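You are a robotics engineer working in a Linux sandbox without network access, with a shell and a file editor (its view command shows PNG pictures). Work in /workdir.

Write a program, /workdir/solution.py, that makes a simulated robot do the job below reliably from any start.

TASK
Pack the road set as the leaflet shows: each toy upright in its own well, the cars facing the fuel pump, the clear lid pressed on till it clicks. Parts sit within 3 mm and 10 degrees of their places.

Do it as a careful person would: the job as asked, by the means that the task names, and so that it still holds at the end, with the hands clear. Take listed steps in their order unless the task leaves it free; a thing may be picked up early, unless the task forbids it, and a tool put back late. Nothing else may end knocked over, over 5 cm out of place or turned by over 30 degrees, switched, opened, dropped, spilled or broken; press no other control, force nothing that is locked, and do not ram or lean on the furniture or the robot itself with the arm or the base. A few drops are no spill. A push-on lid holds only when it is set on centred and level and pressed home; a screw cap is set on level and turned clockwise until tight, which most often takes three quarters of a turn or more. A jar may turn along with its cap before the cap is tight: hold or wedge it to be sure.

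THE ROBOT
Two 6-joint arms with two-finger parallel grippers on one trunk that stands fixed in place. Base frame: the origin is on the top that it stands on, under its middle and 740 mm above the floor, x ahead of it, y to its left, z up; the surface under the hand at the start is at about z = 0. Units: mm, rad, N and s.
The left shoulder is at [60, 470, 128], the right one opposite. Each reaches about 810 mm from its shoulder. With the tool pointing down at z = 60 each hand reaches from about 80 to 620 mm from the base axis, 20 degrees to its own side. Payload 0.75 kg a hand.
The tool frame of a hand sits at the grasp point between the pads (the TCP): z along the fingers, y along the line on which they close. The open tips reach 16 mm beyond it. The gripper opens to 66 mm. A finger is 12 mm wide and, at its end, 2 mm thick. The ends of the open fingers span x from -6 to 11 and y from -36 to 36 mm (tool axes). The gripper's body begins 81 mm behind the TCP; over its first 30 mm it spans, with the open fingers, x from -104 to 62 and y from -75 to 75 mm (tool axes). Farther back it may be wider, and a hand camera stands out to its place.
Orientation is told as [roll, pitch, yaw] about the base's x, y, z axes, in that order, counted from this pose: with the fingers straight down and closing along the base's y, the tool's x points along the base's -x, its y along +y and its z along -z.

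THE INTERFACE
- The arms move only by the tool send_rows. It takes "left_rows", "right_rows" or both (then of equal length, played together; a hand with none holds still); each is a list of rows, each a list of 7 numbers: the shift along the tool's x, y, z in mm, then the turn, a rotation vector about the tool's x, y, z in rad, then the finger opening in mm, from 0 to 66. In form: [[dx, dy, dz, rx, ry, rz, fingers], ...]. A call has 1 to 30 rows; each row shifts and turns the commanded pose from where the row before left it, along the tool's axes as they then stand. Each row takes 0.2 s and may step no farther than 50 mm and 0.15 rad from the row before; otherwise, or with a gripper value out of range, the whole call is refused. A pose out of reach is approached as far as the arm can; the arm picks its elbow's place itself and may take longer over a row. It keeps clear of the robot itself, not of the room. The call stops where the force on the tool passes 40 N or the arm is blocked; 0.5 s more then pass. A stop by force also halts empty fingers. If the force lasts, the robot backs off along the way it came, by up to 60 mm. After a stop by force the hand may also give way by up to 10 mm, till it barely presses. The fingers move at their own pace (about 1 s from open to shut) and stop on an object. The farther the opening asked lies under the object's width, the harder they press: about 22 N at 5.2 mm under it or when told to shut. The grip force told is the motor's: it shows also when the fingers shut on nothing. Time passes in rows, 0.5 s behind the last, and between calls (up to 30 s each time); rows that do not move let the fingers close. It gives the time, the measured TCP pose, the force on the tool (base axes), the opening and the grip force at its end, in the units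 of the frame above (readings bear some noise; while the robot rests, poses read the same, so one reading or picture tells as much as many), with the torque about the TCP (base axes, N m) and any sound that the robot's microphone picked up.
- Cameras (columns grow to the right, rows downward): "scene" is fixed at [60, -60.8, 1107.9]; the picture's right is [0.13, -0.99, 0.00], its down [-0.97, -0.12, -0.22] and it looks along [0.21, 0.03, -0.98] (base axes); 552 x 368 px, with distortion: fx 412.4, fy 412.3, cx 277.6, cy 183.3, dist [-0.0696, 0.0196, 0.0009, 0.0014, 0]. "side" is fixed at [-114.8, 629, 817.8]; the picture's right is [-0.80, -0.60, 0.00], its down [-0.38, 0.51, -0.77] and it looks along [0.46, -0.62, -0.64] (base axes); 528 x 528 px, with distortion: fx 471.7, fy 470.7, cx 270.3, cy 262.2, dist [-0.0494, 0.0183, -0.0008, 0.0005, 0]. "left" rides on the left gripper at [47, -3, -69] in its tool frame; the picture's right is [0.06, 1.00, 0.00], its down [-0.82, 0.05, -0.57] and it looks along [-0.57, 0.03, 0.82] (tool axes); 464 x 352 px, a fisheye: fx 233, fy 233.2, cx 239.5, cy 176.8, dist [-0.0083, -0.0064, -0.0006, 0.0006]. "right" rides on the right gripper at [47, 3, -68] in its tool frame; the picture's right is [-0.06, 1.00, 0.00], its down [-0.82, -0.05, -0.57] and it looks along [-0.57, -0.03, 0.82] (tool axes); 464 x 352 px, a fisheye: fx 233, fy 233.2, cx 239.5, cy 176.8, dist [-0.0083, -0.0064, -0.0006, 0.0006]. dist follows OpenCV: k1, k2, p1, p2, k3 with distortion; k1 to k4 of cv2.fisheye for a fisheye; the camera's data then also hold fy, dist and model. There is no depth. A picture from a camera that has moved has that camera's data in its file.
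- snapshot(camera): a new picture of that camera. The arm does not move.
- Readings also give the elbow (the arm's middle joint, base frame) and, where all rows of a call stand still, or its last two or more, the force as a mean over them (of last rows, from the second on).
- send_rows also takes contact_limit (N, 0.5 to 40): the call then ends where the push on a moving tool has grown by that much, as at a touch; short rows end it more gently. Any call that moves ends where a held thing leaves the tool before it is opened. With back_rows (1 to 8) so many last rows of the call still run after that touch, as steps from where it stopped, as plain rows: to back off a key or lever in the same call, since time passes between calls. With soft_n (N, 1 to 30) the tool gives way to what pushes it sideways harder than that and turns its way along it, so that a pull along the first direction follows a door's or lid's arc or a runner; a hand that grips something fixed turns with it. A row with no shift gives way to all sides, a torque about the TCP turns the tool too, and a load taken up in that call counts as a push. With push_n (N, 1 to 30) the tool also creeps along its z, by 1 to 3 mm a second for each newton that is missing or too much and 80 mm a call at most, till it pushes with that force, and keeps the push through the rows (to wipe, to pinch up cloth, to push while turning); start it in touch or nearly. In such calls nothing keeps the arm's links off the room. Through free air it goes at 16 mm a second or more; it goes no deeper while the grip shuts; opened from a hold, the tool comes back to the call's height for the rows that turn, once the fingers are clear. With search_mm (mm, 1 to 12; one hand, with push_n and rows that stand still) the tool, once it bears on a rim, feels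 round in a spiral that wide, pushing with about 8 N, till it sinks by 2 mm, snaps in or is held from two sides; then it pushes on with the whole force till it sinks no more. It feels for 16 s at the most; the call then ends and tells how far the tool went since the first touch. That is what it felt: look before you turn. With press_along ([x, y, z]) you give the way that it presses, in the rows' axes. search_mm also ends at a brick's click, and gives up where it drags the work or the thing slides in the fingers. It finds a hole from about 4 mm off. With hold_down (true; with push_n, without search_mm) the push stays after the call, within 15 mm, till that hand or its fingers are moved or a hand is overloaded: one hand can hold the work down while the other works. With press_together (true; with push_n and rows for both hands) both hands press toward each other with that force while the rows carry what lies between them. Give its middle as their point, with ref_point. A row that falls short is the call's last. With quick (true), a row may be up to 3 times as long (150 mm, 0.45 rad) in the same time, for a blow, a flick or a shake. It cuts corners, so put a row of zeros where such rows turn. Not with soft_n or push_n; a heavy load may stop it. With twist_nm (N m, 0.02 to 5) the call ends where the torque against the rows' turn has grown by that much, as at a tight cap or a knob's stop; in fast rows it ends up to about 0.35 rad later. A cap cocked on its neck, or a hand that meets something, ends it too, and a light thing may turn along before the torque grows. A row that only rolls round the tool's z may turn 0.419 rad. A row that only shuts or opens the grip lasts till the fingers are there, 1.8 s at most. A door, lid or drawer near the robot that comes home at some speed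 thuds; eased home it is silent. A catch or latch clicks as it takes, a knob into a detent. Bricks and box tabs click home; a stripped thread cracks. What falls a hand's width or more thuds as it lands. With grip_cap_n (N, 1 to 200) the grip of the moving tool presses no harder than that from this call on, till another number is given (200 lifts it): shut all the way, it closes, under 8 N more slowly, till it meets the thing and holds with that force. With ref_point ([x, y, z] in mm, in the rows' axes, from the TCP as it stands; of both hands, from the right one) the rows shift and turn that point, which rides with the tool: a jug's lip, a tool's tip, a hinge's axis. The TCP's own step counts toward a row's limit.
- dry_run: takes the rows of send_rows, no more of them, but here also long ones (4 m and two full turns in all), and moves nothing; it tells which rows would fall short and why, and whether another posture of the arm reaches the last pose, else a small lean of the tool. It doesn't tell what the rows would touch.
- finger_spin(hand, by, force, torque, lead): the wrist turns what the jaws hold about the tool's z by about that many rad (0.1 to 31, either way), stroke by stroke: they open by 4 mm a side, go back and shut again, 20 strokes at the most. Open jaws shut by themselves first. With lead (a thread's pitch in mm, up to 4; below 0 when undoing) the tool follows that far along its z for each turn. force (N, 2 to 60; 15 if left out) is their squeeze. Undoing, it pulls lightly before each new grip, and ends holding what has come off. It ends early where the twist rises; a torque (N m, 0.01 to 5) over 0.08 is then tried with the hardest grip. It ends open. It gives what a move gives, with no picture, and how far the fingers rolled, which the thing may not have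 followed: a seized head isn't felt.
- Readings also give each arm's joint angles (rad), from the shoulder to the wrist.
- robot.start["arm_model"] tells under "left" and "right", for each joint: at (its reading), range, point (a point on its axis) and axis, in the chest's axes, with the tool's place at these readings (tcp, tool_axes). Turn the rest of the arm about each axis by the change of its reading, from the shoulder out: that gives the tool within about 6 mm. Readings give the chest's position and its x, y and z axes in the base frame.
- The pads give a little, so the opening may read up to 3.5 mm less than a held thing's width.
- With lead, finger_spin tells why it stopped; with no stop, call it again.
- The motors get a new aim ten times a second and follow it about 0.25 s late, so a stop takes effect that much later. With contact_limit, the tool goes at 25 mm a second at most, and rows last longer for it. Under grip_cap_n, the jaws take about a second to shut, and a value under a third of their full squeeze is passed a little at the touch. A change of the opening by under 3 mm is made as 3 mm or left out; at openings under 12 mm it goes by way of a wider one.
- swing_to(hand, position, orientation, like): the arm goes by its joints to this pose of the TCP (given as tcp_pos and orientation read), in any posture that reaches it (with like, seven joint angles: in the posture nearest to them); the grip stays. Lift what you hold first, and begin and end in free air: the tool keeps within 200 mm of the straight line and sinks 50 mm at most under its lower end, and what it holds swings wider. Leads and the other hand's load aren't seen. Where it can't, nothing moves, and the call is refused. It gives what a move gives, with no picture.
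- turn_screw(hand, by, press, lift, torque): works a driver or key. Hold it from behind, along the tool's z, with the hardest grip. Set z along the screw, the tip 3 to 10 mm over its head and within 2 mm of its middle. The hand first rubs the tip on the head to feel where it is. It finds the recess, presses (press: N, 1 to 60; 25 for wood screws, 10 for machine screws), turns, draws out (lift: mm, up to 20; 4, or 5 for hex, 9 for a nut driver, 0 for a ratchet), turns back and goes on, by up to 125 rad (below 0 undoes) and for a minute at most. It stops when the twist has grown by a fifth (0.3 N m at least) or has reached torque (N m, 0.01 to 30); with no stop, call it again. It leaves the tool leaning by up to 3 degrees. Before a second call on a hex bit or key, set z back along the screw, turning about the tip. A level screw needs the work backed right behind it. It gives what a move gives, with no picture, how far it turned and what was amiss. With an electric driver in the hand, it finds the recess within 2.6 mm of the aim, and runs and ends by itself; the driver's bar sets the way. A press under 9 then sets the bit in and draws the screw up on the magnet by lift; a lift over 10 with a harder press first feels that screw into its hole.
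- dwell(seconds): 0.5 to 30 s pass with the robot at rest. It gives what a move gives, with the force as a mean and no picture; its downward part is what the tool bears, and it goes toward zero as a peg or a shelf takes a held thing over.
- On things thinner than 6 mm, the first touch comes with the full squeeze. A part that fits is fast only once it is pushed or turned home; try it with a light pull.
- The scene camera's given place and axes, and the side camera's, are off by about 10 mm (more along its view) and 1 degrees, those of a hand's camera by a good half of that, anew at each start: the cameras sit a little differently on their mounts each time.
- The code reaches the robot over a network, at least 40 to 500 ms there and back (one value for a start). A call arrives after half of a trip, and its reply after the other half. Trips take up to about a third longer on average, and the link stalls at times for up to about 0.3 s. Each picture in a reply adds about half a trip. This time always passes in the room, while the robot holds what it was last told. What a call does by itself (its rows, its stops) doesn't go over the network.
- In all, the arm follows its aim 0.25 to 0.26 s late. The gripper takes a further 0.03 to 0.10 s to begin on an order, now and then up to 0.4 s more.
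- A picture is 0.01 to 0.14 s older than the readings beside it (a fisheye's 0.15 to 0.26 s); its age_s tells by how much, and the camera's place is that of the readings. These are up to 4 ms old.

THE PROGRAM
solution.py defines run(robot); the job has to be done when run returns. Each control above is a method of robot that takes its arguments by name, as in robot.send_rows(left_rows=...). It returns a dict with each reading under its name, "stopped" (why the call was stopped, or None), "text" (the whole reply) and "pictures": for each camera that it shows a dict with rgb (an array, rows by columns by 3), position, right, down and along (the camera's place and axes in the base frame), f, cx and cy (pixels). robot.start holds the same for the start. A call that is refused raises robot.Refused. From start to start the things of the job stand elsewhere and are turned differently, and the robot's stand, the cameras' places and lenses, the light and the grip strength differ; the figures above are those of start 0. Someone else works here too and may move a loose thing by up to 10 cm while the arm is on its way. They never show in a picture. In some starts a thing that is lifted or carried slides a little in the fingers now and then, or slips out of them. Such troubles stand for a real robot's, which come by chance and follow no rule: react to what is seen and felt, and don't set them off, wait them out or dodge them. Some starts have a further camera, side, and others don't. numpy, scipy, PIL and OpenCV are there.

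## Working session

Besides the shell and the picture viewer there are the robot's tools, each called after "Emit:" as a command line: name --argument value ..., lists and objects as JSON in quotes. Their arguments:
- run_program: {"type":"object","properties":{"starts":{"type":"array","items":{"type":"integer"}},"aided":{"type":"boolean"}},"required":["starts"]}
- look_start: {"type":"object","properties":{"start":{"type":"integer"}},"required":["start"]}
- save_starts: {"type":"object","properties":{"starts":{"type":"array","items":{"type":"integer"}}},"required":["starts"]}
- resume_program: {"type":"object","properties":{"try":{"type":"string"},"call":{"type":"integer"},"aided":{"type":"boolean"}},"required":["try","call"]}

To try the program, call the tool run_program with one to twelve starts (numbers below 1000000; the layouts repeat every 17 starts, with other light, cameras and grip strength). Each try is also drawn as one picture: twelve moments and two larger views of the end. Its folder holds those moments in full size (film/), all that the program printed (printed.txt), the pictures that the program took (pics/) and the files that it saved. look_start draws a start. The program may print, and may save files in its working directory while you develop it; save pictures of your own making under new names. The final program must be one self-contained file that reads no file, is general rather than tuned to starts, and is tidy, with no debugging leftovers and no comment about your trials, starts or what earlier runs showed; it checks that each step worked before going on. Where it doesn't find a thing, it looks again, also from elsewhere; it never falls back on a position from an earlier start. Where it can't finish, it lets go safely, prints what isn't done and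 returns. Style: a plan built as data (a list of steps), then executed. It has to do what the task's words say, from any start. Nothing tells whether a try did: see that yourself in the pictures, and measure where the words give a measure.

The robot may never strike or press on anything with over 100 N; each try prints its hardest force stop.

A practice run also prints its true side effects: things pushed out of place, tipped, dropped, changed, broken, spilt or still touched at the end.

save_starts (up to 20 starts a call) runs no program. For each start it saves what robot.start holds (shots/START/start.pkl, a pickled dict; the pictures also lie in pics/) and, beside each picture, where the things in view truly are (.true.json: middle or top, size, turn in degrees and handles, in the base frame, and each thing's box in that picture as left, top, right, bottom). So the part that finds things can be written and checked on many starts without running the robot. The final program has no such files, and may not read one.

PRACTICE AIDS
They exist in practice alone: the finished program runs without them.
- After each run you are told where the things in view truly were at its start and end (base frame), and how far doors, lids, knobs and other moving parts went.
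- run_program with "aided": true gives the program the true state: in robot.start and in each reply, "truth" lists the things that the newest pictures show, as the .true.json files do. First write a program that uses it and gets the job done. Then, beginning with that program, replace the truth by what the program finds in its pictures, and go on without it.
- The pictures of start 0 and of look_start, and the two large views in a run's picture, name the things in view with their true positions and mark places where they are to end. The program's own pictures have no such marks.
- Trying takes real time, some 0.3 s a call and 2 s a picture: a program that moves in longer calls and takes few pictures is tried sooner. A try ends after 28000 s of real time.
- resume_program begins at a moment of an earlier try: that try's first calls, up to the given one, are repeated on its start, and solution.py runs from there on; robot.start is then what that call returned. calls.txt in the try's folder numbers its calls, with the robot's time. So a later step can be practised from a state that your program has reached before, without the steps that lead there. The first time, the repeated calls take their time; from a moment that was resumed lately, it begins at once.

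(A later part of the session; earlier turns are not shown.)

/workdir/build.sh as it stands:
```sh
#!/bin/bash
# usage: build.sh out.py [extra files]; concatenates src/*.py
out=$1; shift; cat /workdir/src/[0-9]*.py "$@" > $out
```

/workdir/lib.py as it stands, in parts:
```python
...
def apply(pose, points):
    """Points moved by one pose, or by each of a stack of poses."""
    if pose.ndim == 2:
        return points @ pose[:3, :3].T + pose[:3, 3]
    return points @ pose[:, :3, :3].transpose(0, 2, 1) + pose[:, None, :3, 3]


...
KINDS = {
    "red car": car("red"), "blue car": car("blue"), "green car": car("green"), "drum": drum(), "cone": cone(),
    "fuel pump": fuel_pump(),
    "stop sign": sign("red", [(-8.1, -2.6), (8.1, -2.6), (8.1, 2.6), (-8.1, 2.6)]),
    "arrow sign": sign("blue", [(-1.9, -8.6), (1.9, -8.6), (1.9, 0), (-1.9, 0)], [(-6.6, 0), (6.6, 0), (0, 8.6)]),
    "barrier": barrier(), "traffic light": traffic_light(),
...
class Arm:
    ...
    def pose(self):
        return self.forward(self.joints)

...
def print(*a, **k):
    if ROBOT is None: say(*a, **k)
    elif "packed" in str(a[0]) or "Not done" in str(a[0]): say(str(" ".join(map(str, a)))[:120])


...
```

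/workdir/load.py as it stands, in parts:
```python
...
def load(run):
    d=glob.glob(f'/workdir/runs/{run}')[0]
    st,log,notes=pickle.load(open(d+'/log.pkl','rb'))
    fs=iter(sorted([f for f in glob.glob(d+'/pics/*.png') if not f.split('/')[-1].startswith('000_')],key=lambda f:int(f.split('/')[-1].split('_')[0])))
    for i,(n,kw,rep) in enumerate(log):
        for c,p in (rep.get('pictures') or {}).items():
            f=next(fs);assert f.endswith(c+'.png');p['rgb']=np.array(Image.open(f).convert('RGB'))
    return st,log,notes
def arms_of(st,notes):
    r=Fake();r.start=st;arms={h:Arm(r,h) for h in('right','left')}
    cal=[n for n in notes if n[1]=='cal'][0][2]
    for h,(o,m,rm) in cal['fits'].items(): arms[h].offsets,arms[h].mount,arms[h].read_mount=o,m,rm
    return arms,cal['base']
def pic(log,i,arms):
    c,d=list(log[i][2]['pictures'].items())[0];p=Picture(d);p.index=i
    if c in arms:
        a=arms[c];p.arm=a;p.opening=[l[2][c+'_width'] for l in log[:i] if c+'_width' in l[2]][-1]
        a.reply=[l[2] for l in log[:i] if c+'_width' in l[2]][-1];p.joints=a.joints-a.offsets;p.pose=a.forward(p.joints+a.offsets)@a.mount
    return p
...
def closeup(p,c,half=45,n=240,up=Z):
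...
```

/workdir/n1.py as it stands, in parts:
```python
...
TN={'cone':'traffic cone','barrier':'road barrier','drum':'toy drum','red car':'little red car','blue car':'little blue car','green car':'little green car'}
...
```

```bash
cd /workdir && export OMP_NUM_THREADS=1
cp -r src src_v5; ./build.sh good_018.py dev.py; cat fin.py; python fin.py '018*'; python su.py '018*' | cut -c1-420
```

```text
from lib import *
import pickle,sys,glob
# last truth of each run: toys' offsets from their seats
for run in sorted(glob.glob('runs/'+sys.argv[1])):
    st,log,notes=pickle.load(open(run+'/log.pkl','rb'))
    T=[l[2]['truth'] for l in log if l[0]=='snapshot' and l[2].get('truth')]
    out={}
    for tr in T[-12:]:
        for t in tr:
            if 'car' in t['name'] or t['tilt']>1: out[(t['name'],round(t['centre'][1]/20))]=(t['name'][-9:],t['centre'][2],t['tilt'],t['foot_top_z'])
    print(run,list(out.values()))
runs/018_start1 [('e red car', 28.0, 0, [13.0, 42.0]), (' blue car', 28.0, 0, [13.0, 42.0]), ('green car', 28.0, 0, [13.0, 42.0])]
runs/018_start10 [('e red car', 28.0, 0, [13.0, 42.0]), (' blue car', 28.0, 0, [13.0, 42.0]), ('green car', 28.0, 0, [13.0, 42.0])]
runs/018_start12 [('toy drum', 32.0, 180, [13.0, 51.0]), ('e red car', 28.0, 0, [13.0, 42.0]), (' blue car', 28.0, 0, [13.0, 42.0]), ('green car', 28.0, 0, [13.0, 42.0])]
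runs/018_start13 [('stop sign', 69.0, 17, [39.0, 99.0]), ('e red car', 28.0, 0, [13.0, 42.0]), (' blue car', 28.0, 0, [13.0, 42.0]), ('green car', 28.0, 0, [13.0, 42.0])]
runs/018_start14 [('ffic cone', 37.0, 2, [15.0, 60.0]), ('e red car', 28.0, 0, [13.0, 42.0]), (' blue car', 28.0, 0, [13.0, 42.0]), ('green car', 28.0, 0, [13.0, 42.0])]
runs/018_start15 [('e red car', 28.0, 0, [13.0, 42.0]), (' blue car', 28.0, 0, [13.0, 42.0]), ('green car', 28.0, 0, [13.0, 42.0])]
runs/018_start3 [('toy drum', 32.0, 180, [13.0, 51.0]), ('e red car', 28.0, 0, [13.0, 42.0]), (' blue car', 28.0, 0, [13.0, 42.0]), ('green car', 28.0, 0, [13.0, 42.0])]
runs/018_start5 [('toy drum', 32.0, 180, [13.0, 51.0]), ('fic light', 72.0, 22, [39.0, 105.0]), ('e red car', 28.0, 0, [13.0, 42.0]), (' blue car', 28.0, 0, [13.0, 42.0]), ('green car', 28.0, 0, [13.0, 42.0])]
runs/018_start8 [('e red car', 28.0, 0, [13.0, 42.0]), (' blue car', 28.0, 0, [13.0, 42.0]), ('green car', 28.0, 0, [13.0, 42.0])]
runs/018_start9 [('ffic cone', 36.0, 3, [13.0, 58.0]), ('e red car', 28.0, 0, [13.0, 42.0]), (' blue car', 28.0, 0, [13.0, 42.0]), ('green car', 28.0, 0, [13.0, 42.0])]
runs/018_start1 transfers 29 staged 5
  192 arrow s r ro-15
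     203 !! DROP arrow sign at [417. -80. 131.]
  217 arrow s r ro-28 STAGE
     224 !! the fingers missed the arrow sign
  271 barrier r ro-30
     281 !! DROP barrier at [ 349. -106.  123.]
  316 traffic r ro-7
     326 !! DROP traffic light at [382. -51. 135.]
  341 traffic r ro-37 [-0.3 3.9 10.3|0 1 -0] [-0.1 -0.9 4.9|-0 0 0] IN
  406 drum r ro-15
     416 !! DROP drum at [ 406. -112.  137.]
  546 fuel pu r ro-0
     556 !! DROP fuel pump at [ 292. -149.  126.]
     626 stock min drum:0.59 traffic light:0.60 cone:0.61 missing []
  626 lid l ro10
     637 !! DROP lid at [336. 244. 165.]
  651 lid l ro-0
     686 stock min drum:0.44 traffic light:0.51 cone:0.60 missing []
  686 lid l ro10
     691 !! the lid is not where it was
  701 lid l ro10 h h [0.4 0.1 0.3|-0 -0 0] press:snap
runs/018_start10 transfers 27 staged 1
  96 cone l ro45
     106 !! DROP cone at [448. 115. 116.]
  177 cone l ro-0 RESCUE12
  281 barrier r ro-37
     291 !! DROP barrier at [388.  76. 111.]
  339 traffic r ro15
     355 !! DROP traffic light at [395.   3.  75.]
  505 green c r ro-0
     517 !! DROP green car at [314.   4. 112.]
  531 green c l ro1 RESCUE12
  580 fuel pu r ro-0
     592 !! DROP fuel pump at [301. -99. 129.]
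     652 stock min traffic light:0.33 drum:0.50 cone:0.52 missing []
  652 lid l ro-10 h
     663 !! DROP lid at [386.  29. 162.]
  677 lid l ro-10
     706 stock min traffic light:0.50 drum:0.56 drum:0.57 missing []
  706 lid l ro-10
     715 !! the left arm was stopped: stopped in row 3 (left hand): the held thing left the tool; the 
  725 lid l ro-10 h h h [-1.8 1.0 0.7|1 1 0] press:snap
runs/018_start12 transfers 30 staged 5
  206 stop si r ro-22
     217 !! DROP stop sign at [385. -83. 143.]
  231 stop si r ro-14 RESCUE12
  294 arrow s r ro15
     307 !! DROP arrow sign at [374.  -5. 118.]
  322 arrow s l ro5 RESCUE12
  403 traffic r ro-7
     413 !! DROP traffic light at [ 356. -247.  143.]
  460 drum r ro-15
     470 !! the right arm was stopped: stopped in row 1 (right hand): the held thing left the tool; th
  484 drum r ro-15
     494 !! DROP drum at [335.  55. 142.]
  509 drum r ro4 RESCUE12
  616 green c r ro-0
     627 !! DROP green car at [234. -86. 135.]
     722 stock min drum:0.47 cone:0.53 traffic light:0.54 missing []
  722 lid l ro10 h h [0.2 0.9 0.2|0 -0 0] press:snap
runs/018_start13 transfers 32 staged 8
  172 arrow s r ro-7 STAGE
     185 !! DROP arrow sign at [109.  75. 110.]
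  256 barrier l ro-37
     268 !! DROP barrier at [443.  65.  87.]
  418 fuel pu r ro-22
     425 !! the right arm was stopped: stopped in row 3 (right hand): the held thing left the tool; th
  461 green c l ro-0
     473 !! DROP green car at [397.  38. 113.]
  558 blue ca r ro-7
     570 !! DROP blue car at [232.  -2. 119.]
  623 red car r ro-0
     639 !! DROP red car at [254.  37.  63.]
     674 stock min traffic light:0.37 fuel pump:0.59 cone:0.60 missing []
  674 lid l ro-0
     683 !! DROP lid at [350. 232. 164.]
  697 lid l ro-0
     731 stock min stop sign:-0.11 traffic light:0.42 cone:0.55 missing []
  731 stop si l ro-1 RESCUE12
     809 stock min traffic light:0.40 cone:0.56 drum:0.58 missing []
  809 lid l ro-0 h h [-0.5 -0.2 0.1|-0 1 -0] press:snap
runs/018_start14 transfers 25 staged 2
  212 barrier r ro-30
     222 !! DROP barrier at [345. 106. 148.]
  262 cone l ro-4 RESCUE12
  396 red car r ro-22
     406 !! DROP red car at [292. 110. 107.]
  440 blue ca r ro-15
     455 !! DROP blue car at [293.  35. 101.]
  470 blue ca l ro-15 RESCUE12
  519 green c r ro-0
     531 !! DROP green car at [237.  33. 111.]
  564 fuel pu r ro-52 STAGE
     572 !! DROP fuel pump at [ 136. -217.   69.]
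     629 stock min traffic light:0.46 drum:0.47 cone:0.61 missing []
     674 stock min drum:0.51 traffic light:0.58 cone:0.62 missing []
  674 lid l ro-10 h h [-0.8 -0.2 0.2|0 0 -0] press:snap
runs/018_start15 transfers 28 staged 3
  212 arrow s r ro-22
     222 !! DROP arrow sign at [425.  -6. 127.]
  252 barrier r ro-45
     264 !! DROP barrier at [449. -71. 138.]
  297 traffic r ro-30
     311 !! DROP traffic light at [396.  19.  99.]
  427 blue ca r ro-15
     439 !! DROP blue car at [259.  28. 126.]
  454 blue ca l ro7
     457 !! the blue car is not where it was
  505 fuel pu r ro-45
     516 !! DROP fuel pump at [ 136. -238.   90.]
     571 stock min traffic light:0.52 drum:0.59 cone:0.59 missing []
  571 lid l ro-10
     582 !! DROP lid at [377. 103. 161.]
  596 lid l ro-0
     628 stock min arrow sign:-0.12 drum:0.41 traffic light:0.50 missing []
     699 stock min traffic light:0.53 cone:0.59 cone:0.60 missing []
  699 lid l ro-10 h h h [0.7 -4.8 5.2|1 -0 -0] h [0.2 -5.2 4.3|0 1 0] h [-0.9 0.6 0.6|0 0 -0] press:snap
runs/018_start3 transfers 34 staged 5
  173 stop si r ro-22
     184 !! DROP stop sign at [ 396. -152.  127.]
  232 arrow s r ro-15
     242 !! DROP arrow sign at [ 412. -119.  133.]
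  308 traffic r ro-30
     324 !! DROP traffic light at [355.  -2.  75.]
  404 drum r ro-37
     414 !! DROP drum at [ 535. -254.  303.]
  424 drum r ro28 RESCUE12
  451 drum r ro-37
     460 !! the right arm was stopped: stopped in row 5 (right hand): the held thing left the tool; th
  492 drum r ro-30 RESCUE12
  537 red car l ro-15
     550 !! DROP red car at [231. -71. 109.]
  566 red car l ro-7
     575 !! the fingers missed the red car
     730 stock min drum:0.52 traffic light:0.60 drum:0.63 missing []
  730 lid l ro10
     741 !! DROP lid at [345.  41. 165.]
  758 lid l ro10
     791 stock min cone:0.06 fuel pump:0.20 traffic light:0.61 missing []
     871 stock min traffic light:0.46 drum:0.61 cone:0.63 missing []
  871 lid l ro10 h h [-2.2 0.1 1.9|-0 2 0] press:snap
runs/018_start5 transfers 31 staged 5
  174 stop si r ro-22
     184 !! DROP stop sign at [ 372. -108.  125.]
  239 barrier l ro-22
     251 !! DROP barrier at [430.  71. 142.]
  325 drum r ro-15
     336 !! DROP drum at [ 441. -107.  221.]
  368 drum r ro-15 RESCUE12
  395 drum r ro-45 [-2.1 1.4 12.3|0 -1 -0] [-3.3 1.9 10.0|1 4 -0] [1.4 0.4 4.0|0 0 0] IN
  449 blue ca r ro-15 STAGE
     459 !! DROP blue car at [188. -61. 125.]
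  473 blue ca l ro-0 [0.6 0.3 3.7|-0 -1 0] [0.7 -0.5 -1.3|-0 -1 0] IN
  496 green c l ro-30
     506 !! DROP green car at [292. -17. 110.]
     615 stock min traffic light:0.51 drum:0.58 cone:0.62 missing []
  615 lid l ro-10
     626 !! DROP lid at [355.  78. 164.]
  640 lid l ro-0
     672 stock min arrow sign:-0.10 cone:0.08 drum:0.47 missing []
     770 stock min traffic light:-0.04 drum:0.50 fuel pump:0.60 missing []
     810 stock min traffic light:0.56 drum:0.58 cone:0.60 missing []
  810 lid l ro-10 h h [-0.9 0.2 0.3|0 1 0] press:snap
runs/018_start8 transfers 35 staged 6
  96 cone r ro-37
     108 !! DROP cone at [415. -92. 190.]
  122 cone l ro2 RESCUE12
  290 traffic r ro-22
     302 !! DROP traffic light at [ 376. -116.  123.]
  353 drum r ro-30
     356 !! the drum is not where it was
  366 drum r ro-30
     374 !! DROP drum at [ 370. -431.   94.]
  438 fuel pu l ro-0
     450 !! DROP fuel pump at [434. 136. 127.]
  474 fuel pu l ro14 RESCUE12
  500 barrier l ro-4 RESCUE12
  583 blue ca l ro-15
     595 !! DROP blue car at [455.  23.  98.]
  743 blue ca r ro14 RESCUE12
     882 stock min traffic light:0.57 cone:0.61 drum:0.63 missing []
     940 stock min cone:0.58 traffic light:0.59 cone:0.62 missing []
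  940 lid l ro-10
     949 !! DROP lid at [347. 262. 166.]
  959 lid l ro-0
     993 stock min traffic light:0.55 cone:0.61 drum:0.61 missing []
  993 lid l ro-10 h h [-0.6 -0.2 0.2|-0 0 -0] press:snap
runs/018_start9 transfers 29 staged 4
  96 cone r ro-30
     108 !! DROP cone at [435. -40. 125.]
  184 cone l ro-15 RESCUE12
  289 barrier r ro-15
     299 !! DROP barrier at [ 384. -124.  141.]
  331 traffic r ro-0
     342 !! DROP traffic light at [351. -73. 134.]
  357 traffic r ro-0 RESCUE12
  454 red car r ro15
     465 !! the right arm was stopped: stopped in row 4 (right hand): the held thing left the tool; th
  517 blue ca l ro-7
     524 !! the left arm was stopped: stopped in row 6 (left hand): the held thing left the tool; the 
  558 green c r ro45 STAGE
     570 !! DROP green car at [ 164. -263.   75.]
     658 stock min fuel pump:0.53 traffic light:0.54 drum:0.58 missing []
  658 lid l ro-20
     669 !! DROP lid at [350. 104. 162.]
  683 lid l ro-0
     714 stock min traffic light:0.54 drum:0.55 cone:0.59 missing []
  714 lid l ro-20 h h [-0.9 0.0 0.3|0 0 -0] press:snap
```

```bash
cd /workdir && export OMP_NUM_THREADS=1; cat src/35_toys.py; cat m1.py
```

```text
# ---------------------------------------------------------------- the toys

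PRINT = 0.04


class Kind(Shape):
    """A kind of toy, standing on its origin.

    turns: how many turns about its upright axis leave it looking the same. downs: the ways in which it can lie.
    pinches: (point, closing axis, width, demerit) for the fingertips. mark: the colour that gives it away on the base."""

    def __init__(self, colour, parts, turns, downs, pinches, mark=None):
        super().__init__(parts)
        self.colour, self.turns, self.pinches = COLOUR_NAMES.index(colour), turns, pinches
        self.mark = COLOUR_NAMES.index(mark or colour)
        self.alike = np.array([frame(Z * 2 * np.pi * i / turns) for i in range(turns)])
        self.rests = [self.standing(frame(Rotation.align_vectors([-Z], [down])[0].as_matrix())) for down in [-Z, *downs]]

    def standing(self, pose):
        """The pose shifted so that the toy's centre is over the origin and its lowest point on the floor."""
        x, y, _ = apply(pose, self.centre)
        return shift(-x, -y, -apply(pose, self.corners)[:, 2].min()) @ pose


def cone():
    rings = [(10.3 - 0.15 * (z - 4), z) for z in (4, 19.3, 29, 44)]
    parts = [("orange", box(26, 26, 0, 4))]
    parts += [(colour, lathe(*rings[i:i + 2])) for i, colour in enumerate(("orange", "white", "orange"))]
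    axes = [frame(Z * turn * DEG)[:3, 1] for turn in (0, 30, 60)]
    return Kind("orange", parts, 4, [X + 0.218 * Z], [(Z * 24, axis, 14.6, 0.2 * (i > 0)) for i, axis in enumerate(axes)])


def drum():
    parts = [("yellow", lathe((12.8, 0), (12.8, 38)))]
    parts += [("black", lathe((12.82, z - 0.8), (12.82, z + 0.8))) for z in (12.4, 25.6)]
    return Kind("yellow", parts, 12, [X], [(Z * 24, Y, 25.6, 0)])


def sign(colour, *marks):
    parts = [("grey", lathe((11.5, 0), (11.5, 5.5))), ("grey", lathe((3, 5), (3, 31), sides=12)), (colour, disc(12.5, 6.7, 42.5))]
    parts += [("white", prism(np.array(mark) + [0, 42.5], 6.7 + PRINT)) for mark in marks]
    by_the_rim = [(Z * 42.5 + Y * y, X, 25, 1.5 + abs(y) / 2) for y in (-2.2, 0, 2.2)]
    return Kind(colour, parts, 2, [Y + 0.164 * Z], [(Z * 39, Y, 6.7, 0), *by_the_rim, (Z * 22, X, 6, 2)])


def barrier():
    parts = [("white", box(52, 18, 0, 5.7)), ("white", box(52, 8, 22.7, 38))]
    parts += [("white", box(6, 7, 5, 23, x)) for x in (-18, 18)]
    for x in (-25.6, -8.1, 9.4):
        stripe = prism([(x, 23), (x + 9, 23), (x + 16.5, 37.7), (x + 7.5, 37.7)], 0.4 + PRINT, -3.8)
        parts += [("red", stripe), ("red", stripe * [-1, -1, 1])]
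    by_the_ends = [(Z * 29 + Y * y, X, 52, 1.5 + abs(y) / 2) for y in (-2.5, 0, 2.5)]
    return Kind("white", parts, 2, [Y + 0.155 * Z], [(Z * 28, Y, 8, 0), *by_the_ends], "red")


def traffic_light():
    parts = [("black", box(21, 21, 0, 6)), ("grey", lathe((3.5, 5), (3.5, 28), sides=12)), ("black", box(15, 15, 27, 59))]
    for colour, z in (("green", 32.9), ("yellow", 43), ("red", 53.1)):
        lamp = disc(4.7, 15 + PRINT, z, sides=12)
        parts += [(colour, lamp), (colour, lamp[:, [1, 0, 2]])]
    return Kind("black", parts, 4, [X + 0.057 * Z], [(Z * 41, Y, 15, 0)], "yellow")


def fuel_pump():
    parts = [("black", box(24, 18, 0, 6)), ("teal", box(20, 13.8, 5, 45.7, bevel=1)),
             ("white", lathe((3.1, 45.7), (5.5, 50.3), (3.1, 55), sides=12)), ("white", box(14.5, 13.8 + PRINT, 30.8, 42.4)),
             ("black", box(10.4, 13.8 + 2 * PRINT, 34.5, 38.8)), ("white", box(18, 13.8 + PRINT, 18.4, 23.3))]
    return Kind("teal", parts, 2, [X + 0.052 * Z, Y + 0.054 * Z], [(Z * 32, Y, 13.8, 0), (Z * 32, X, 20, 0.4)])


def car(colour):
    parts = [(colour, box(58, 24, 3.6, 17, bevel=1.8)), (colour, box(29, 22, 28.3, 29, -9.6)),
             ("black", prism([(-25.8, 16.5), (11.7, 16.5), (4.7, 28.5), (-23.9, 28.5)], 21.2))]
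    for x in (-18.5, 18.5):
        parts += [("black", disc(6, 26, 6, x, 16)), ("grey", disc(3.2, 26 + PRINT, 6, x, 8))]
    return Kind(colour, parts, 1, [Y, -Y, Z], [(np.array([-4, 0, 20]), Y, 21.2, 0), (Z * 11, Y, 24, 1), (Z * 11, X, 58, 2)])


KINDS = {
    "red car": car("red"), "blue car": car("blue"), "green car": car("green"), "drum": drum(), "cone": cone(),
    "fuel pump": fuel_pump(),
    "stop sign": sign("red", [(-8.1, -2.6), (8.1, -2.6), (8.1, 2.6), (-8.1, 2.6)]),
    "arrow sign": sign("blue", [(-1.9, -8.6), (1.9, -8.6), (1.9, 0), (-1.9, 0)], [(-6.6, 0), (6.6, 0), (0, 8.6)]),
    "barrier": barrier(), "traffic light": traffic_light(),
}


@dataclass(eq=False)
class Thing:
    """Something whose pose is known; a toy that has been packed also knows its well."""
    name: str
    shape: Shape
    pose: np.ndarray
    well: Well = None

    @property
    def centre(self):
        return apply(self.pose, self.shape.centre)


from load import *
import sys
def world_at(st,notes,i,arms,tag=('stock','survey')):
    d=[n for n in notes if n[1] in tag and n[0]<=i][-1][2]['world']
    w=World(list(arms.values()));w.unexplored=None
    w.base=Thing('base',BASE_BLOCK,d['base']);w.mat=Thing('mat',MAT_SHAPE,d['mat'])
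    w.fixtures=w.robot_parts+[Thing(n,{'leaflet':LEAFLET_STAND,'plant':PLANT}[n],p) for n,p in d['fixtures'] if n in('leaflet','plant')]
    w.toys=[Thing(n,KINDS[n],p,None if k is None else WELLS[k]) for n,p,k in d['toys']]
    if d['lid'] is not None: w.lid=Thing('lid',HANDLE,d['lid'])
    return w
def pics(log,notes,arms,a,b):
    cal=[n for n in notes if n[1]=='cal'][0][2];out=[]
    for k in range(a,b):
        if log[k][0]=='snapshot' and 'scene' not in log[k][2]['pictures']:
            p=pic(log,k,arms);p.white=cal['white'][['right','left'].index(p.arm.name)];p.hide_fingers(inv(p.arm.mount));out.append(p)
    return out
if __name__=='__main__':
  rows=[]
  for run in('015_start6','015_start11'):
    st,log,notes=load(run);arms,base=arms_of(st,notes)
    a=[n[0] for n in notes if n[1]=='cal'][0];b=[n[0] for n in notes if n[1]=='survey'][0]
    w=world_at(st,notes,b,arms);P=pics(log,notes,arms,a,b)
    c=np.array([t['centre'] for t in st['truth'] if t['name']=='fuel pump'][0]);kind=KINDS['fuel pump']
    print(run,c,colour_peaks(kind.colour,P,[*w.fixtures,*w.toys,w.base],TOY_GRID,5))
    V=views_of(w,kind,c,P);print([(v.picture.index,int(np.linalg.norm(c-v.picture.pose[:3,3]))) for v in V])
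    pose,m=place_toy(w,kind,c,V);print(apply(pose,kind.centre),m,agreement(kind,pose,V))
    row=[]
    for v in V:
        row.append(closeup(v.picture,c,50,200)[0])
    row+=[row[0]*0]*(5-len(row));rows.append(np.hstack(row))
  cv2.imwrite('v/h.png',np.vstack(rows))
```

```bash
cd /workdir && export OMP_NUM_THREADS=1; cat > dr1.py <<'E'
from load import *
import sys
# drum truth timeline per run
for run in sys.argv[1:]:
    st,log,notes=pickle.load(open(f'runs/{run}/log.pkl','rb'))
    print(run);last=set()
    ev={}
    for i,t,d in notes:
        if t=='trouble' and ('drum' in d['text'] or 'left the tool' in d['text']): ev.setdefault(i,[]).append(d['text'][:50])
        if t=='plan' and d['name']=='drum': ev.setdefault(i,[]).append(f"plan {d['arm']} {'R' if 'rescue' in d else 'W' if d['well'] else 'S'} src {d['source'][:3,3].round()} z {d['source'][:3,2].round(2)}")
    for i,(n,kw,rep) in enumerate(log):
        for e in ev.get(i,[]): print('   ',i,e)
        if n=='snapshot':
            for t in rep.get('truth',[]):
                if t['name']=='toy drum':
                    k=(tuple(np.round(np.array(t['centre'])/8).astype(int)),round(t['tilt']/20))
                    if k not in last: last.add(k);print('  ',i,'T',t['centre'],t['tilt'],t['yaw'],{k:v for k,v in t.items() if k not in('name','centre','tilt','yaw','box')} if len(last)==1 else '')
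E
python dr1.py 018_start12 018_start3 018_start5 018_start1 018_start8
```

```text
018_start12
   8 T [406.0, -318.0, 28.0] 0 -72.0 {'size': [26.0, 26.0, 38.0], 'foot_top_z': [9.0, 47.0]}
   8 T [330.0, -464.0, 13.0] 90 -179.0 
    460 plan right W src [ 404. -320.   11.] z [-0.01 -0.    1.  ]
    470 the right arm was stopped: stopped in row 1 (right
    484 plan right W src [ 403. -320.   10.] z [-0. -0.  1.]
    494 DROP drum at [335.  55. 142.]
   500 T [359.0, -55.0, 37.0] 91 23.0 
    509 plan right R src [351. -39.  37.] z [ 0.37 -0.93  0.01]
   522 T [261.0, -222.0, 41.0] 89 1.0 
   529 T [258.0, -219.0, 22.0] 90 0.0 
    537 plan right W src [ 256. -201.   23.] z [ 0.01 -1.   -0.  ]
   549 T [345.0, 61.0, 60.0] 164 147.0 
   551 T [341.0, 59.0, 36.0] 180 147.0 
   555 T [339.0, 59.0, 32.0] 180 147.0 
    556 plan right W src [ 327. -445.   14.] z [-0. -1. -0.]
   569 T [344.0, -29.0, 59.0] 14 -35.0 
   571 T [341.0, -29.0, 34.0] 1 -34.0 
018_start3
   8 T [532.0, -248.0, 13.0] 90 -90.0 {'size': [26.0, 26.0, 38.0], 'foot_top_z': [-3.0, 28.0]}
   8 T [494.0, -454.0, 13.0] 90 0.0 
    404 plan right W src [ 487. -435.   14.] z [-0. -1.  0.]
    414 DROP drum at [ 535. -254.  303.]
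   420 T [512.0, -290.0, 13.0] 90 -2.0 
   420 T [521.0, -258.0, 13.0] 90 -93.0 
    424 plan right R src [ 494. -258.   13.] z [ 1.   -0.05  0.  ]
   436 T [290.0, -221.0, 42.0] 90 60.0 
   443 T [290.0, -220.0, 22.0] 90 59.0 
    451 plan right W src [ 298. -231.   23.] z [-0.86  0.51  0.  ]
    460 the right arm was stopped: stopped in row 5 (right
   466 T [265.0, -194.0, 28.0] 180 106.0 
    474 plan right W src [ 257. -195.   10.] z [-0. -0.  1.]
   485 T [345.0, 64.0, 60.0] 166 23.0 
   487 T [353.0, 63.0, 36.0] 180 22.0 
    492 plan right R src [ 505. -272.   13.] z [-0.03 -1.   -0.  ]
   504 T [287.0, -219.0, 37.0] 90 90.0 
   511 T [288.0, -229.0, 22.0] 90 90.0 
    519 plan right W src [ 300. -230.   23.] z [-1.    0.02 -0.  ]
   530 T [360.0, -26.0, 61.0] 16 17.0 
   532 T [353.0, -24.0, 32.0] 0 17.0 
   747 T [357.0, -24.0, 32.0] 0 17.0 
018_start5
   8 T [379.0, -294.0, 28.0] 0 -118.0 {'size': [26.0, 26.0, 38.0], 'foot_top_z': [9.0, 47.0]}
   8 T [390.0, -414.0, 28.0] 0 49.0 
    325 plan right W src [ 387. -419.   10.] z [-0.  0.  1.]
    336 DROP drum at [ 441. -107.  221.]
   342 T [515.0, -157.0, 13.0] 90 -180.0 
    350 plan right W src [ 378. -300.   10.] z [-0.    0.01  1.  ]
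   361 T [345.0, 64.0, 60.0] 15 -162.0 
   363 T [352.0, 63.0, 36.0] 0 -163.0 
    368 plan right R src [ 515. -145.   14.] z [-0.01 -1.    0.  ]
   380 T [289.0, -217.0, 40.0] 90 151.0 
   387 T [287.0, -215.0, 22.0] 90 151.0 
    395 plan right W src [ 297. -202.   23.] z [-0.5  -0.86  0.  ]
   407 T [356.0, -21.0, 59.0] 163 -11.0 
   409 T [353.0, -19.0, 42.0] 171 -11.0 
   415 T [357.0, -22.0, 59.0] 162 -11.0 
   417 T [353.0, -21.0, 41.0] 169 -11.0 
   423 T [354.0, -19.0, 60.0] 168 -12.0 
   425 T [352.0, -25.0, 35.0] 176 -10.0 
018_start1
   8 T [300.0, -458.0, 13.0] 90 -5.0 {'size': [26.0, 26.0, 38.0], 'foot_top_z': [-3.0, 28.0]}
   8 T [395.0, -235.0, 28.0] 0 -21.0 
    406 plan right W src [ 394. -236.   10.] z [-0.01  0.01  1.  ]
    416 DROP drum at [ 406. -112.  137.]
   422 T [510.0, -134.0, 18.0] 68 -143.0 
    426 plan right W src [ 524. -129.   11.] z [-0.88 -0.16  0.45]
   438 T [347.0, 67.0, 60.0] 19 109.0 
   440 T [352.0, 64.0, 36.0] 4 110.0 
    445 plan right W src [ 303. -440.   13.] z [-0.07 -1.   -0.  ]
   458 T [357.0, -25.0, 60.0] 15 167.0 
   460 T [353.0, -25.0, 33.0] 1 167.0 
018_start8
   8 T [335.0, -298.0, 28.0] 0 125.0 {'size': [26.0, 26.0, 38.0], 'foot_top_z': [9.0, 47.0]}
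   8 T [371.0, -428.0, 28.0] 0 -167.0 
    353 plan right W src [ 333. -296.   11.] z [-0.01  0.01  1.  ]
   355 T [386.0, -299.0, 28.0] 0 123.0 
    356 the drum is not where it was
    366 plan right W src [ 369. -426.   10.] z [0. 0. 1.]
    374 DROP drum at [ 370. -431.   94.]
    388 plan right W src [ 382. -294.   10.] z [-0.01  0.    1.  ]
   398 T [398.0, 88.0, 62.0] 8 100.0 
   400 T [404.0, 86.0, 38.0] 0 101.0 
   404 T [405.0, 86.0, 32.0] 0 101.0 
    405 plan right W src [ 368. -423.   10.] z [-0.  0.  1.]
   416 T [400.0, -1.0, 60.0] 15 163.0 
   418 T [407.0, -2.0, 34.0] 0 163.0 
```

```bash
cd /workdir && export OMP_NUM_THREADS=1; cat > dr2.py <<'E'
from m1 import *
rows=[]
for run,idx in (('018_start12',(551,555,571,575)),('018_start3',(487,491,532,536)),('018_start5',(425,429,363,367))):
    st,log,notes=load(run);arms,base=arms_of(st,notes)
    row=[]
    for i in idx:
        while log[i][0]!='snapshot': i+=1
        p=pic(log,i,arms);d=log[i][2]['pictures'][p.arm.name]
        T=[t for t in log[i][2]['truth'] if t['name']=='toy drum']
        t=min(T,key=lambda t:np.linalg.norm(np.array(t['centre'])-p.pose[:3,3]))
        l,tp,r,b=t['box'] if 'box' in t else (0,0,0,0)
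        c=np.array(t['centre'])+[0,0,8]
        im=closeup(p,c,32,330)[0]
        cv2.putText(im,f"{run[4:]} {i} tilt {t['tilt']}",(4,16),0,0.5,(0,0,255),1)
        row.append(im)
    rows.append(np.hstack(row))
cv2.imwrite('v/h.png',np.vstack(rows))
E
python dr2.py
```

```text
(no output)
```

View /workdir/v/h.png

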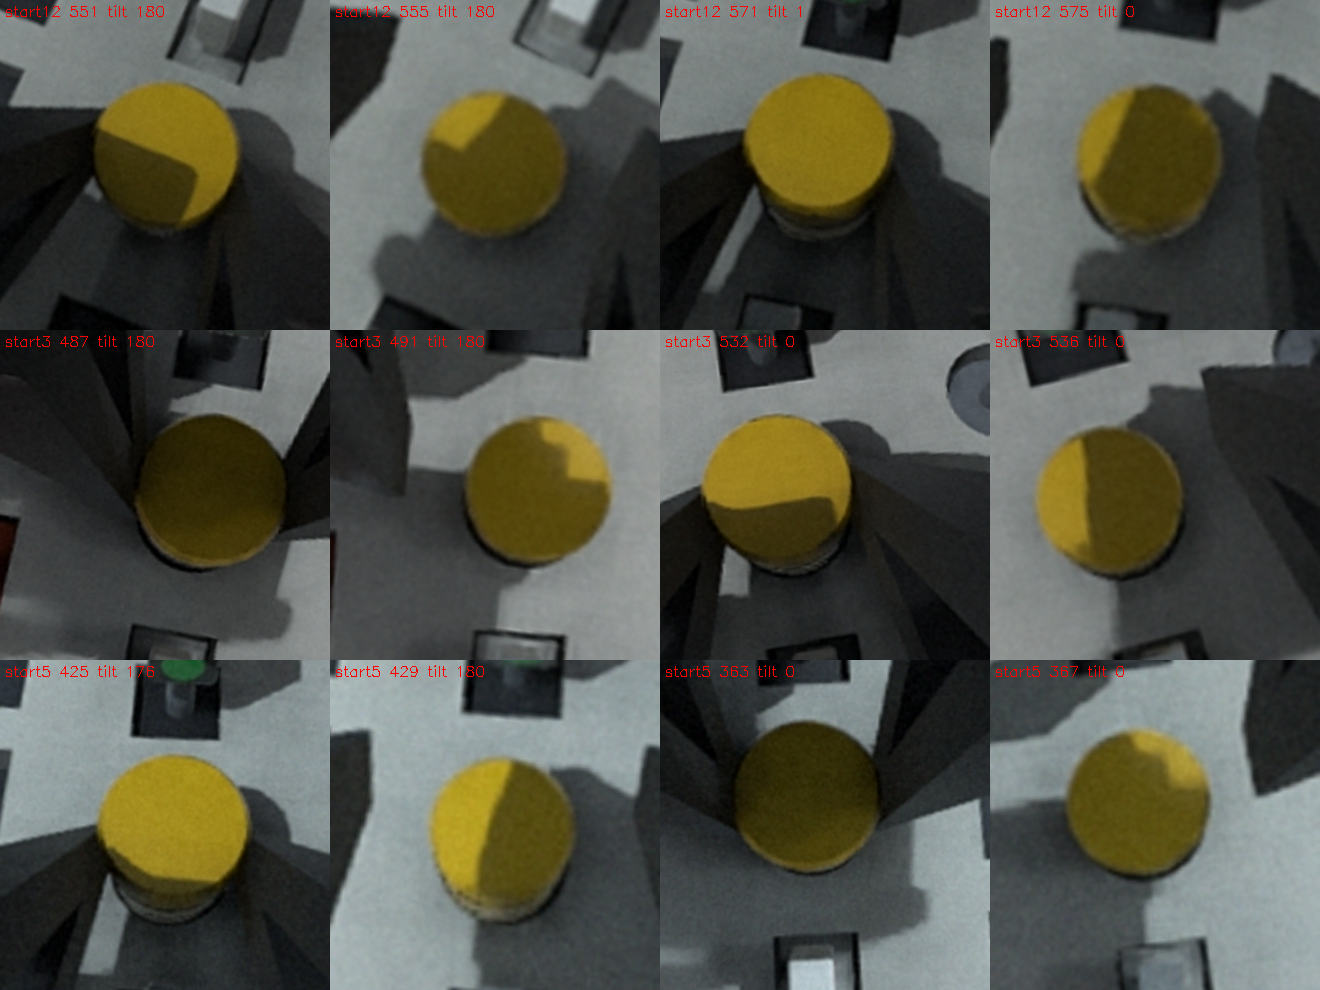

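```bash
cd /workdir && export OMP_NUM_THREADS=1; cat > mg.py <<'E'
from n1 import *
import glob,collections
D=collections.defaultdict(list);B=[];bad=[]
for run in sorted(sum([glob.glob('runs/'+a) for a in sys.argv[1:]],[])):
    st,log,notes=pickle.load(open(run+'/log.pkl','rb'))
    for i,t,d in notes:
        if t=='track' and d.get('packed'):
            c=apply(d['was'],KINDS[d['name']].centre)
            T=[x for j in range(max(i-8,0),min(i,len(log))) for x in log[j][2].get('truth',[]) if x['name']==TN.get(d['name'],d['name'])]
            if not T: continue
            x=min(T,key=lambda t:np.linalg.norm(np.array(t['centre'])-c))
            ok=np.linalg.norm((np.array(x['centre'])-c)[:2])<14 and abs(x['centre'][2]-c[2])<3.5 and x['tilt']%180<8
            moved=np.linalg.norm(apply(d['pose'],KINDS[d['name']].centre)-c)
            D[d['name'],ok,d['views']>1].append(d['merit'])
            said=d['merit']>0.28 and moved<4
            if said!=ok: bad.append((run[5:],i,d['name'],ok,round(d['merit'],2),round(moved,1),d['views'],x['centre'],x['tilt'],c.round()))
        if t=='base' and d['share'] is not None: B.append(d['share'])
for k in sorted(D): print(k,len(D[k]),np.percentile(D[k],[0,2,10,50,100]))
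for b in bad: print(b)
print(np.percentile(B,[0,1,2,5,10,50]))
E
python mg.py '01[4578]*'
```

```text
('arrow sign', np.False_, True) 2 [-0.12 -0.12 -0.12 -0.11 -0.1 ]
('arrow sign', True, False) 38 [0.47 0.56 0.66 0.75 0.92]
('arrow sign', True, True) 171 [0.27 0.54 0.68 0.77 0.89]
('barrier', np.False_, True) 1 [0.11 0.11 0.11 0.11 0.11]
('barrier', True, False) 60 [0.62 0.63 0.7  0.82 0.94]
('barrier', True, True) 232 [0.54 0.64 0.76 0.85 1.03]
('blue car', True, False) 29 [0.45 0.55 0.65 0.73 0.88]
('blue car', True, True) 86 [0.4  0.49 0.66 0.82 0.94]
('cone', False, True) 3 [0.   0.   0.01 0.06 0.08]
('cone', True, False) 159 [0.34 0.4  0.51 0.68 0.81]
('cone', True, True) 689 [0.13 0.46 0.55 0.63 0.8 ]
('drum', False, False) 2 [0.74 0.75 0.76 0.84 0.94]
('drum', True, False) 59 [0.51 0.53 0.59 0.73 1.  ]
('drum', True, True) 182 [0.04 0.41 0.51 0.62 0.82]
('fuel pump', np.False_, False) 1 [0.86 0.86 0.86 0.86 0.86]
('fuel pump', np.False_, True) 1 [0.2 0.2 0.2 0.2 0.2]
('fuel pump', True, False) 41 [0.48 0.52 0.56 0.79 0.94]
('fuel pump', True, True) 99 [0.33 0.37 0.57 0.68 0.79]
('green car', True, False) 29 [0.46 0.57 0.72 0.83 0.93]
('green car', True, True) 98 [0.15 0.32 0.7  0.82 0.9 ]
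('red car', True, False) 26 [0.4  0.49 0.61 0.76 0.96]
('red car', True, True) 76 [0.35 0.37 0.47 0.8  0.89]
('stop sign', np.False_, False) 1 [-0.22 -0.22 -0.22 -0.22 -0.22]
('stop sign', np.False_, True) 2 [-0.11 -0.11 -0.11 -0.09 -0.07]
('stop sign', True, False) 33 [0.54 0.56 0.62 0.73 0.84]
('stop sign', True, True) 173 [0.25 0.39 0.63 0.76 0.88]
('traffic light', False, False) 1 [0.13 0.13 0.13 0.13 0.13]
('traffic light', np.False_, True) 1 [-0.04 -0.04 -0.04 -0.04 -0.04]
('traffic light', True, False) 35 [0.27 0.31 0.36 0.63 0.94]
('traffic light', True, True) 150 [-0.03  0.33  0.44  0.57  0.86]
('014_start1', 84, 'cone', True, np.float64(0.72), np.float64(5.3), 1, [408.0, 131.0, 36.0], 3, array([403., 130.,  36.]))
('014_start12', 391, 'fuel pump', True, np.float64(0.88), np.float64(4.5), 1, [286.0, -93.0, 41.0], 2, array([285., -92.,  41.]))
('014_start3', 82, 'cone', True, np.float64(0.72), np.float64(4.0), 1, [407.0, 129.0, 36.0], 4, array([400., 130.,  36.]))
('014_start8', 293, 'fuel pump', np.False_, np.float64(0.86), np.float64(1.3), 1, [454.0, 154.0, 45.0], 0, array([449., 155.,  41.]))
('017_start11', 1146, 'drum', True, np.float64(0.1), np.float64(0.8), 3, [353.0, -27.0, 32.0], 0, array([353., -25.,  33.]))
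('017_start11', 1146, 'drum', True, np.float64(0.04), np.float64(0.7), 3, [353.0, 63.0, 32.0], 0, array([353.,  63.,  33.]))
('017_start11', 1146, 'cone', True, np.float64(0.25), np.float64(2.2), 3, [407.0, 128.0, 35.0], 0, array([407., 128.,  36.]))
('017_start11', 1146, 'traffic light', True, np.float64(-0.03), np.float64(1.1), 3, [352.0, 18.0, 43.0], 0, array([353.,  19.,  43.]))
('017_start11', 1162, 'green car', True, np.float64(0.15), np.float64(1.1), 2, [298.0, -29.0, 28.0], 0, array([299., -28.,  28.]))
('017_start11', 1172, 'cone', True, np.float64(0.27), np.float64(2.2), 2, [407.0, -92.0, 35.0], 0, array([407., -92.,  36.]))
('017_start11', 1172, 'cone', True, np.float64(0.28), np.float64(1.0), 2, [405.0, -49.0, 35.0], 0, array([407., -48.,  36.]))
('017_start11', 1218, 'cone', True, np.float64(0.22), np.float64(1.5), 3, [407.0, 83.0, 35.0], 0, array([408.,  84.,  36.]))
('017_start11', 1228, 'arrow sign', True, np.float64(0.27), np.float64(1.4), 2, [407.0, -5.0, 41.0], 0, array([407.,  -3.,  41.]))
('017_start11', 1251, 'green car', True, np.float64(0.24), np.float64(0.8), 3, [298.0, -29.0, 28.0], 0, array([300., -28.,  28.]))
('017_start11', 1325, 'stop sign', True, np.float64(0.25), np.float64(1.5), 3, [407.0, 40.0, 41.0], 0, array([407.,  40.,  41.]))
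('017_start16', 505, 'traffic light', True, np.float64(0.27), np.float64(0.4), 1, [353.0, 18.0, 43.0], 0, array([353.,  24.,  43.]))
('017_start2', 314, 'cone', True, np.float64(0.23), np.float64(0.1), 2, [408.0, 86.0, 35.0], 0, array([409.,  86.,  36.]))
('018_start10', 303, 'cone', True, np.float64(0.27), np.float64(1.2), 2, [453.0, 81.0, 35.0], 0, array([454.,  75.,  36.]))
('018_start12', 556, 'drum', False, np.float64(0.94), np.float64(1.5), 1, [339.0, 59.0, 32.0], 179, array([340.,  59.,  33.]))
('018_start14', 290, 'cone', True, np.float64(0.13), np.float64(0.0), 2, [407.0, -90.0, 35.0], 0, array([408., -96.,  36.]))
('018_start5', 430, 'drum', False, np.float64(0.74), np.float64(0.7), 1, [351.0, -25.0, 33.0], 176, array([353., -28.,  33.]))
[0.53 0.66 0.69 0.74 0.78 0.9 ]
```

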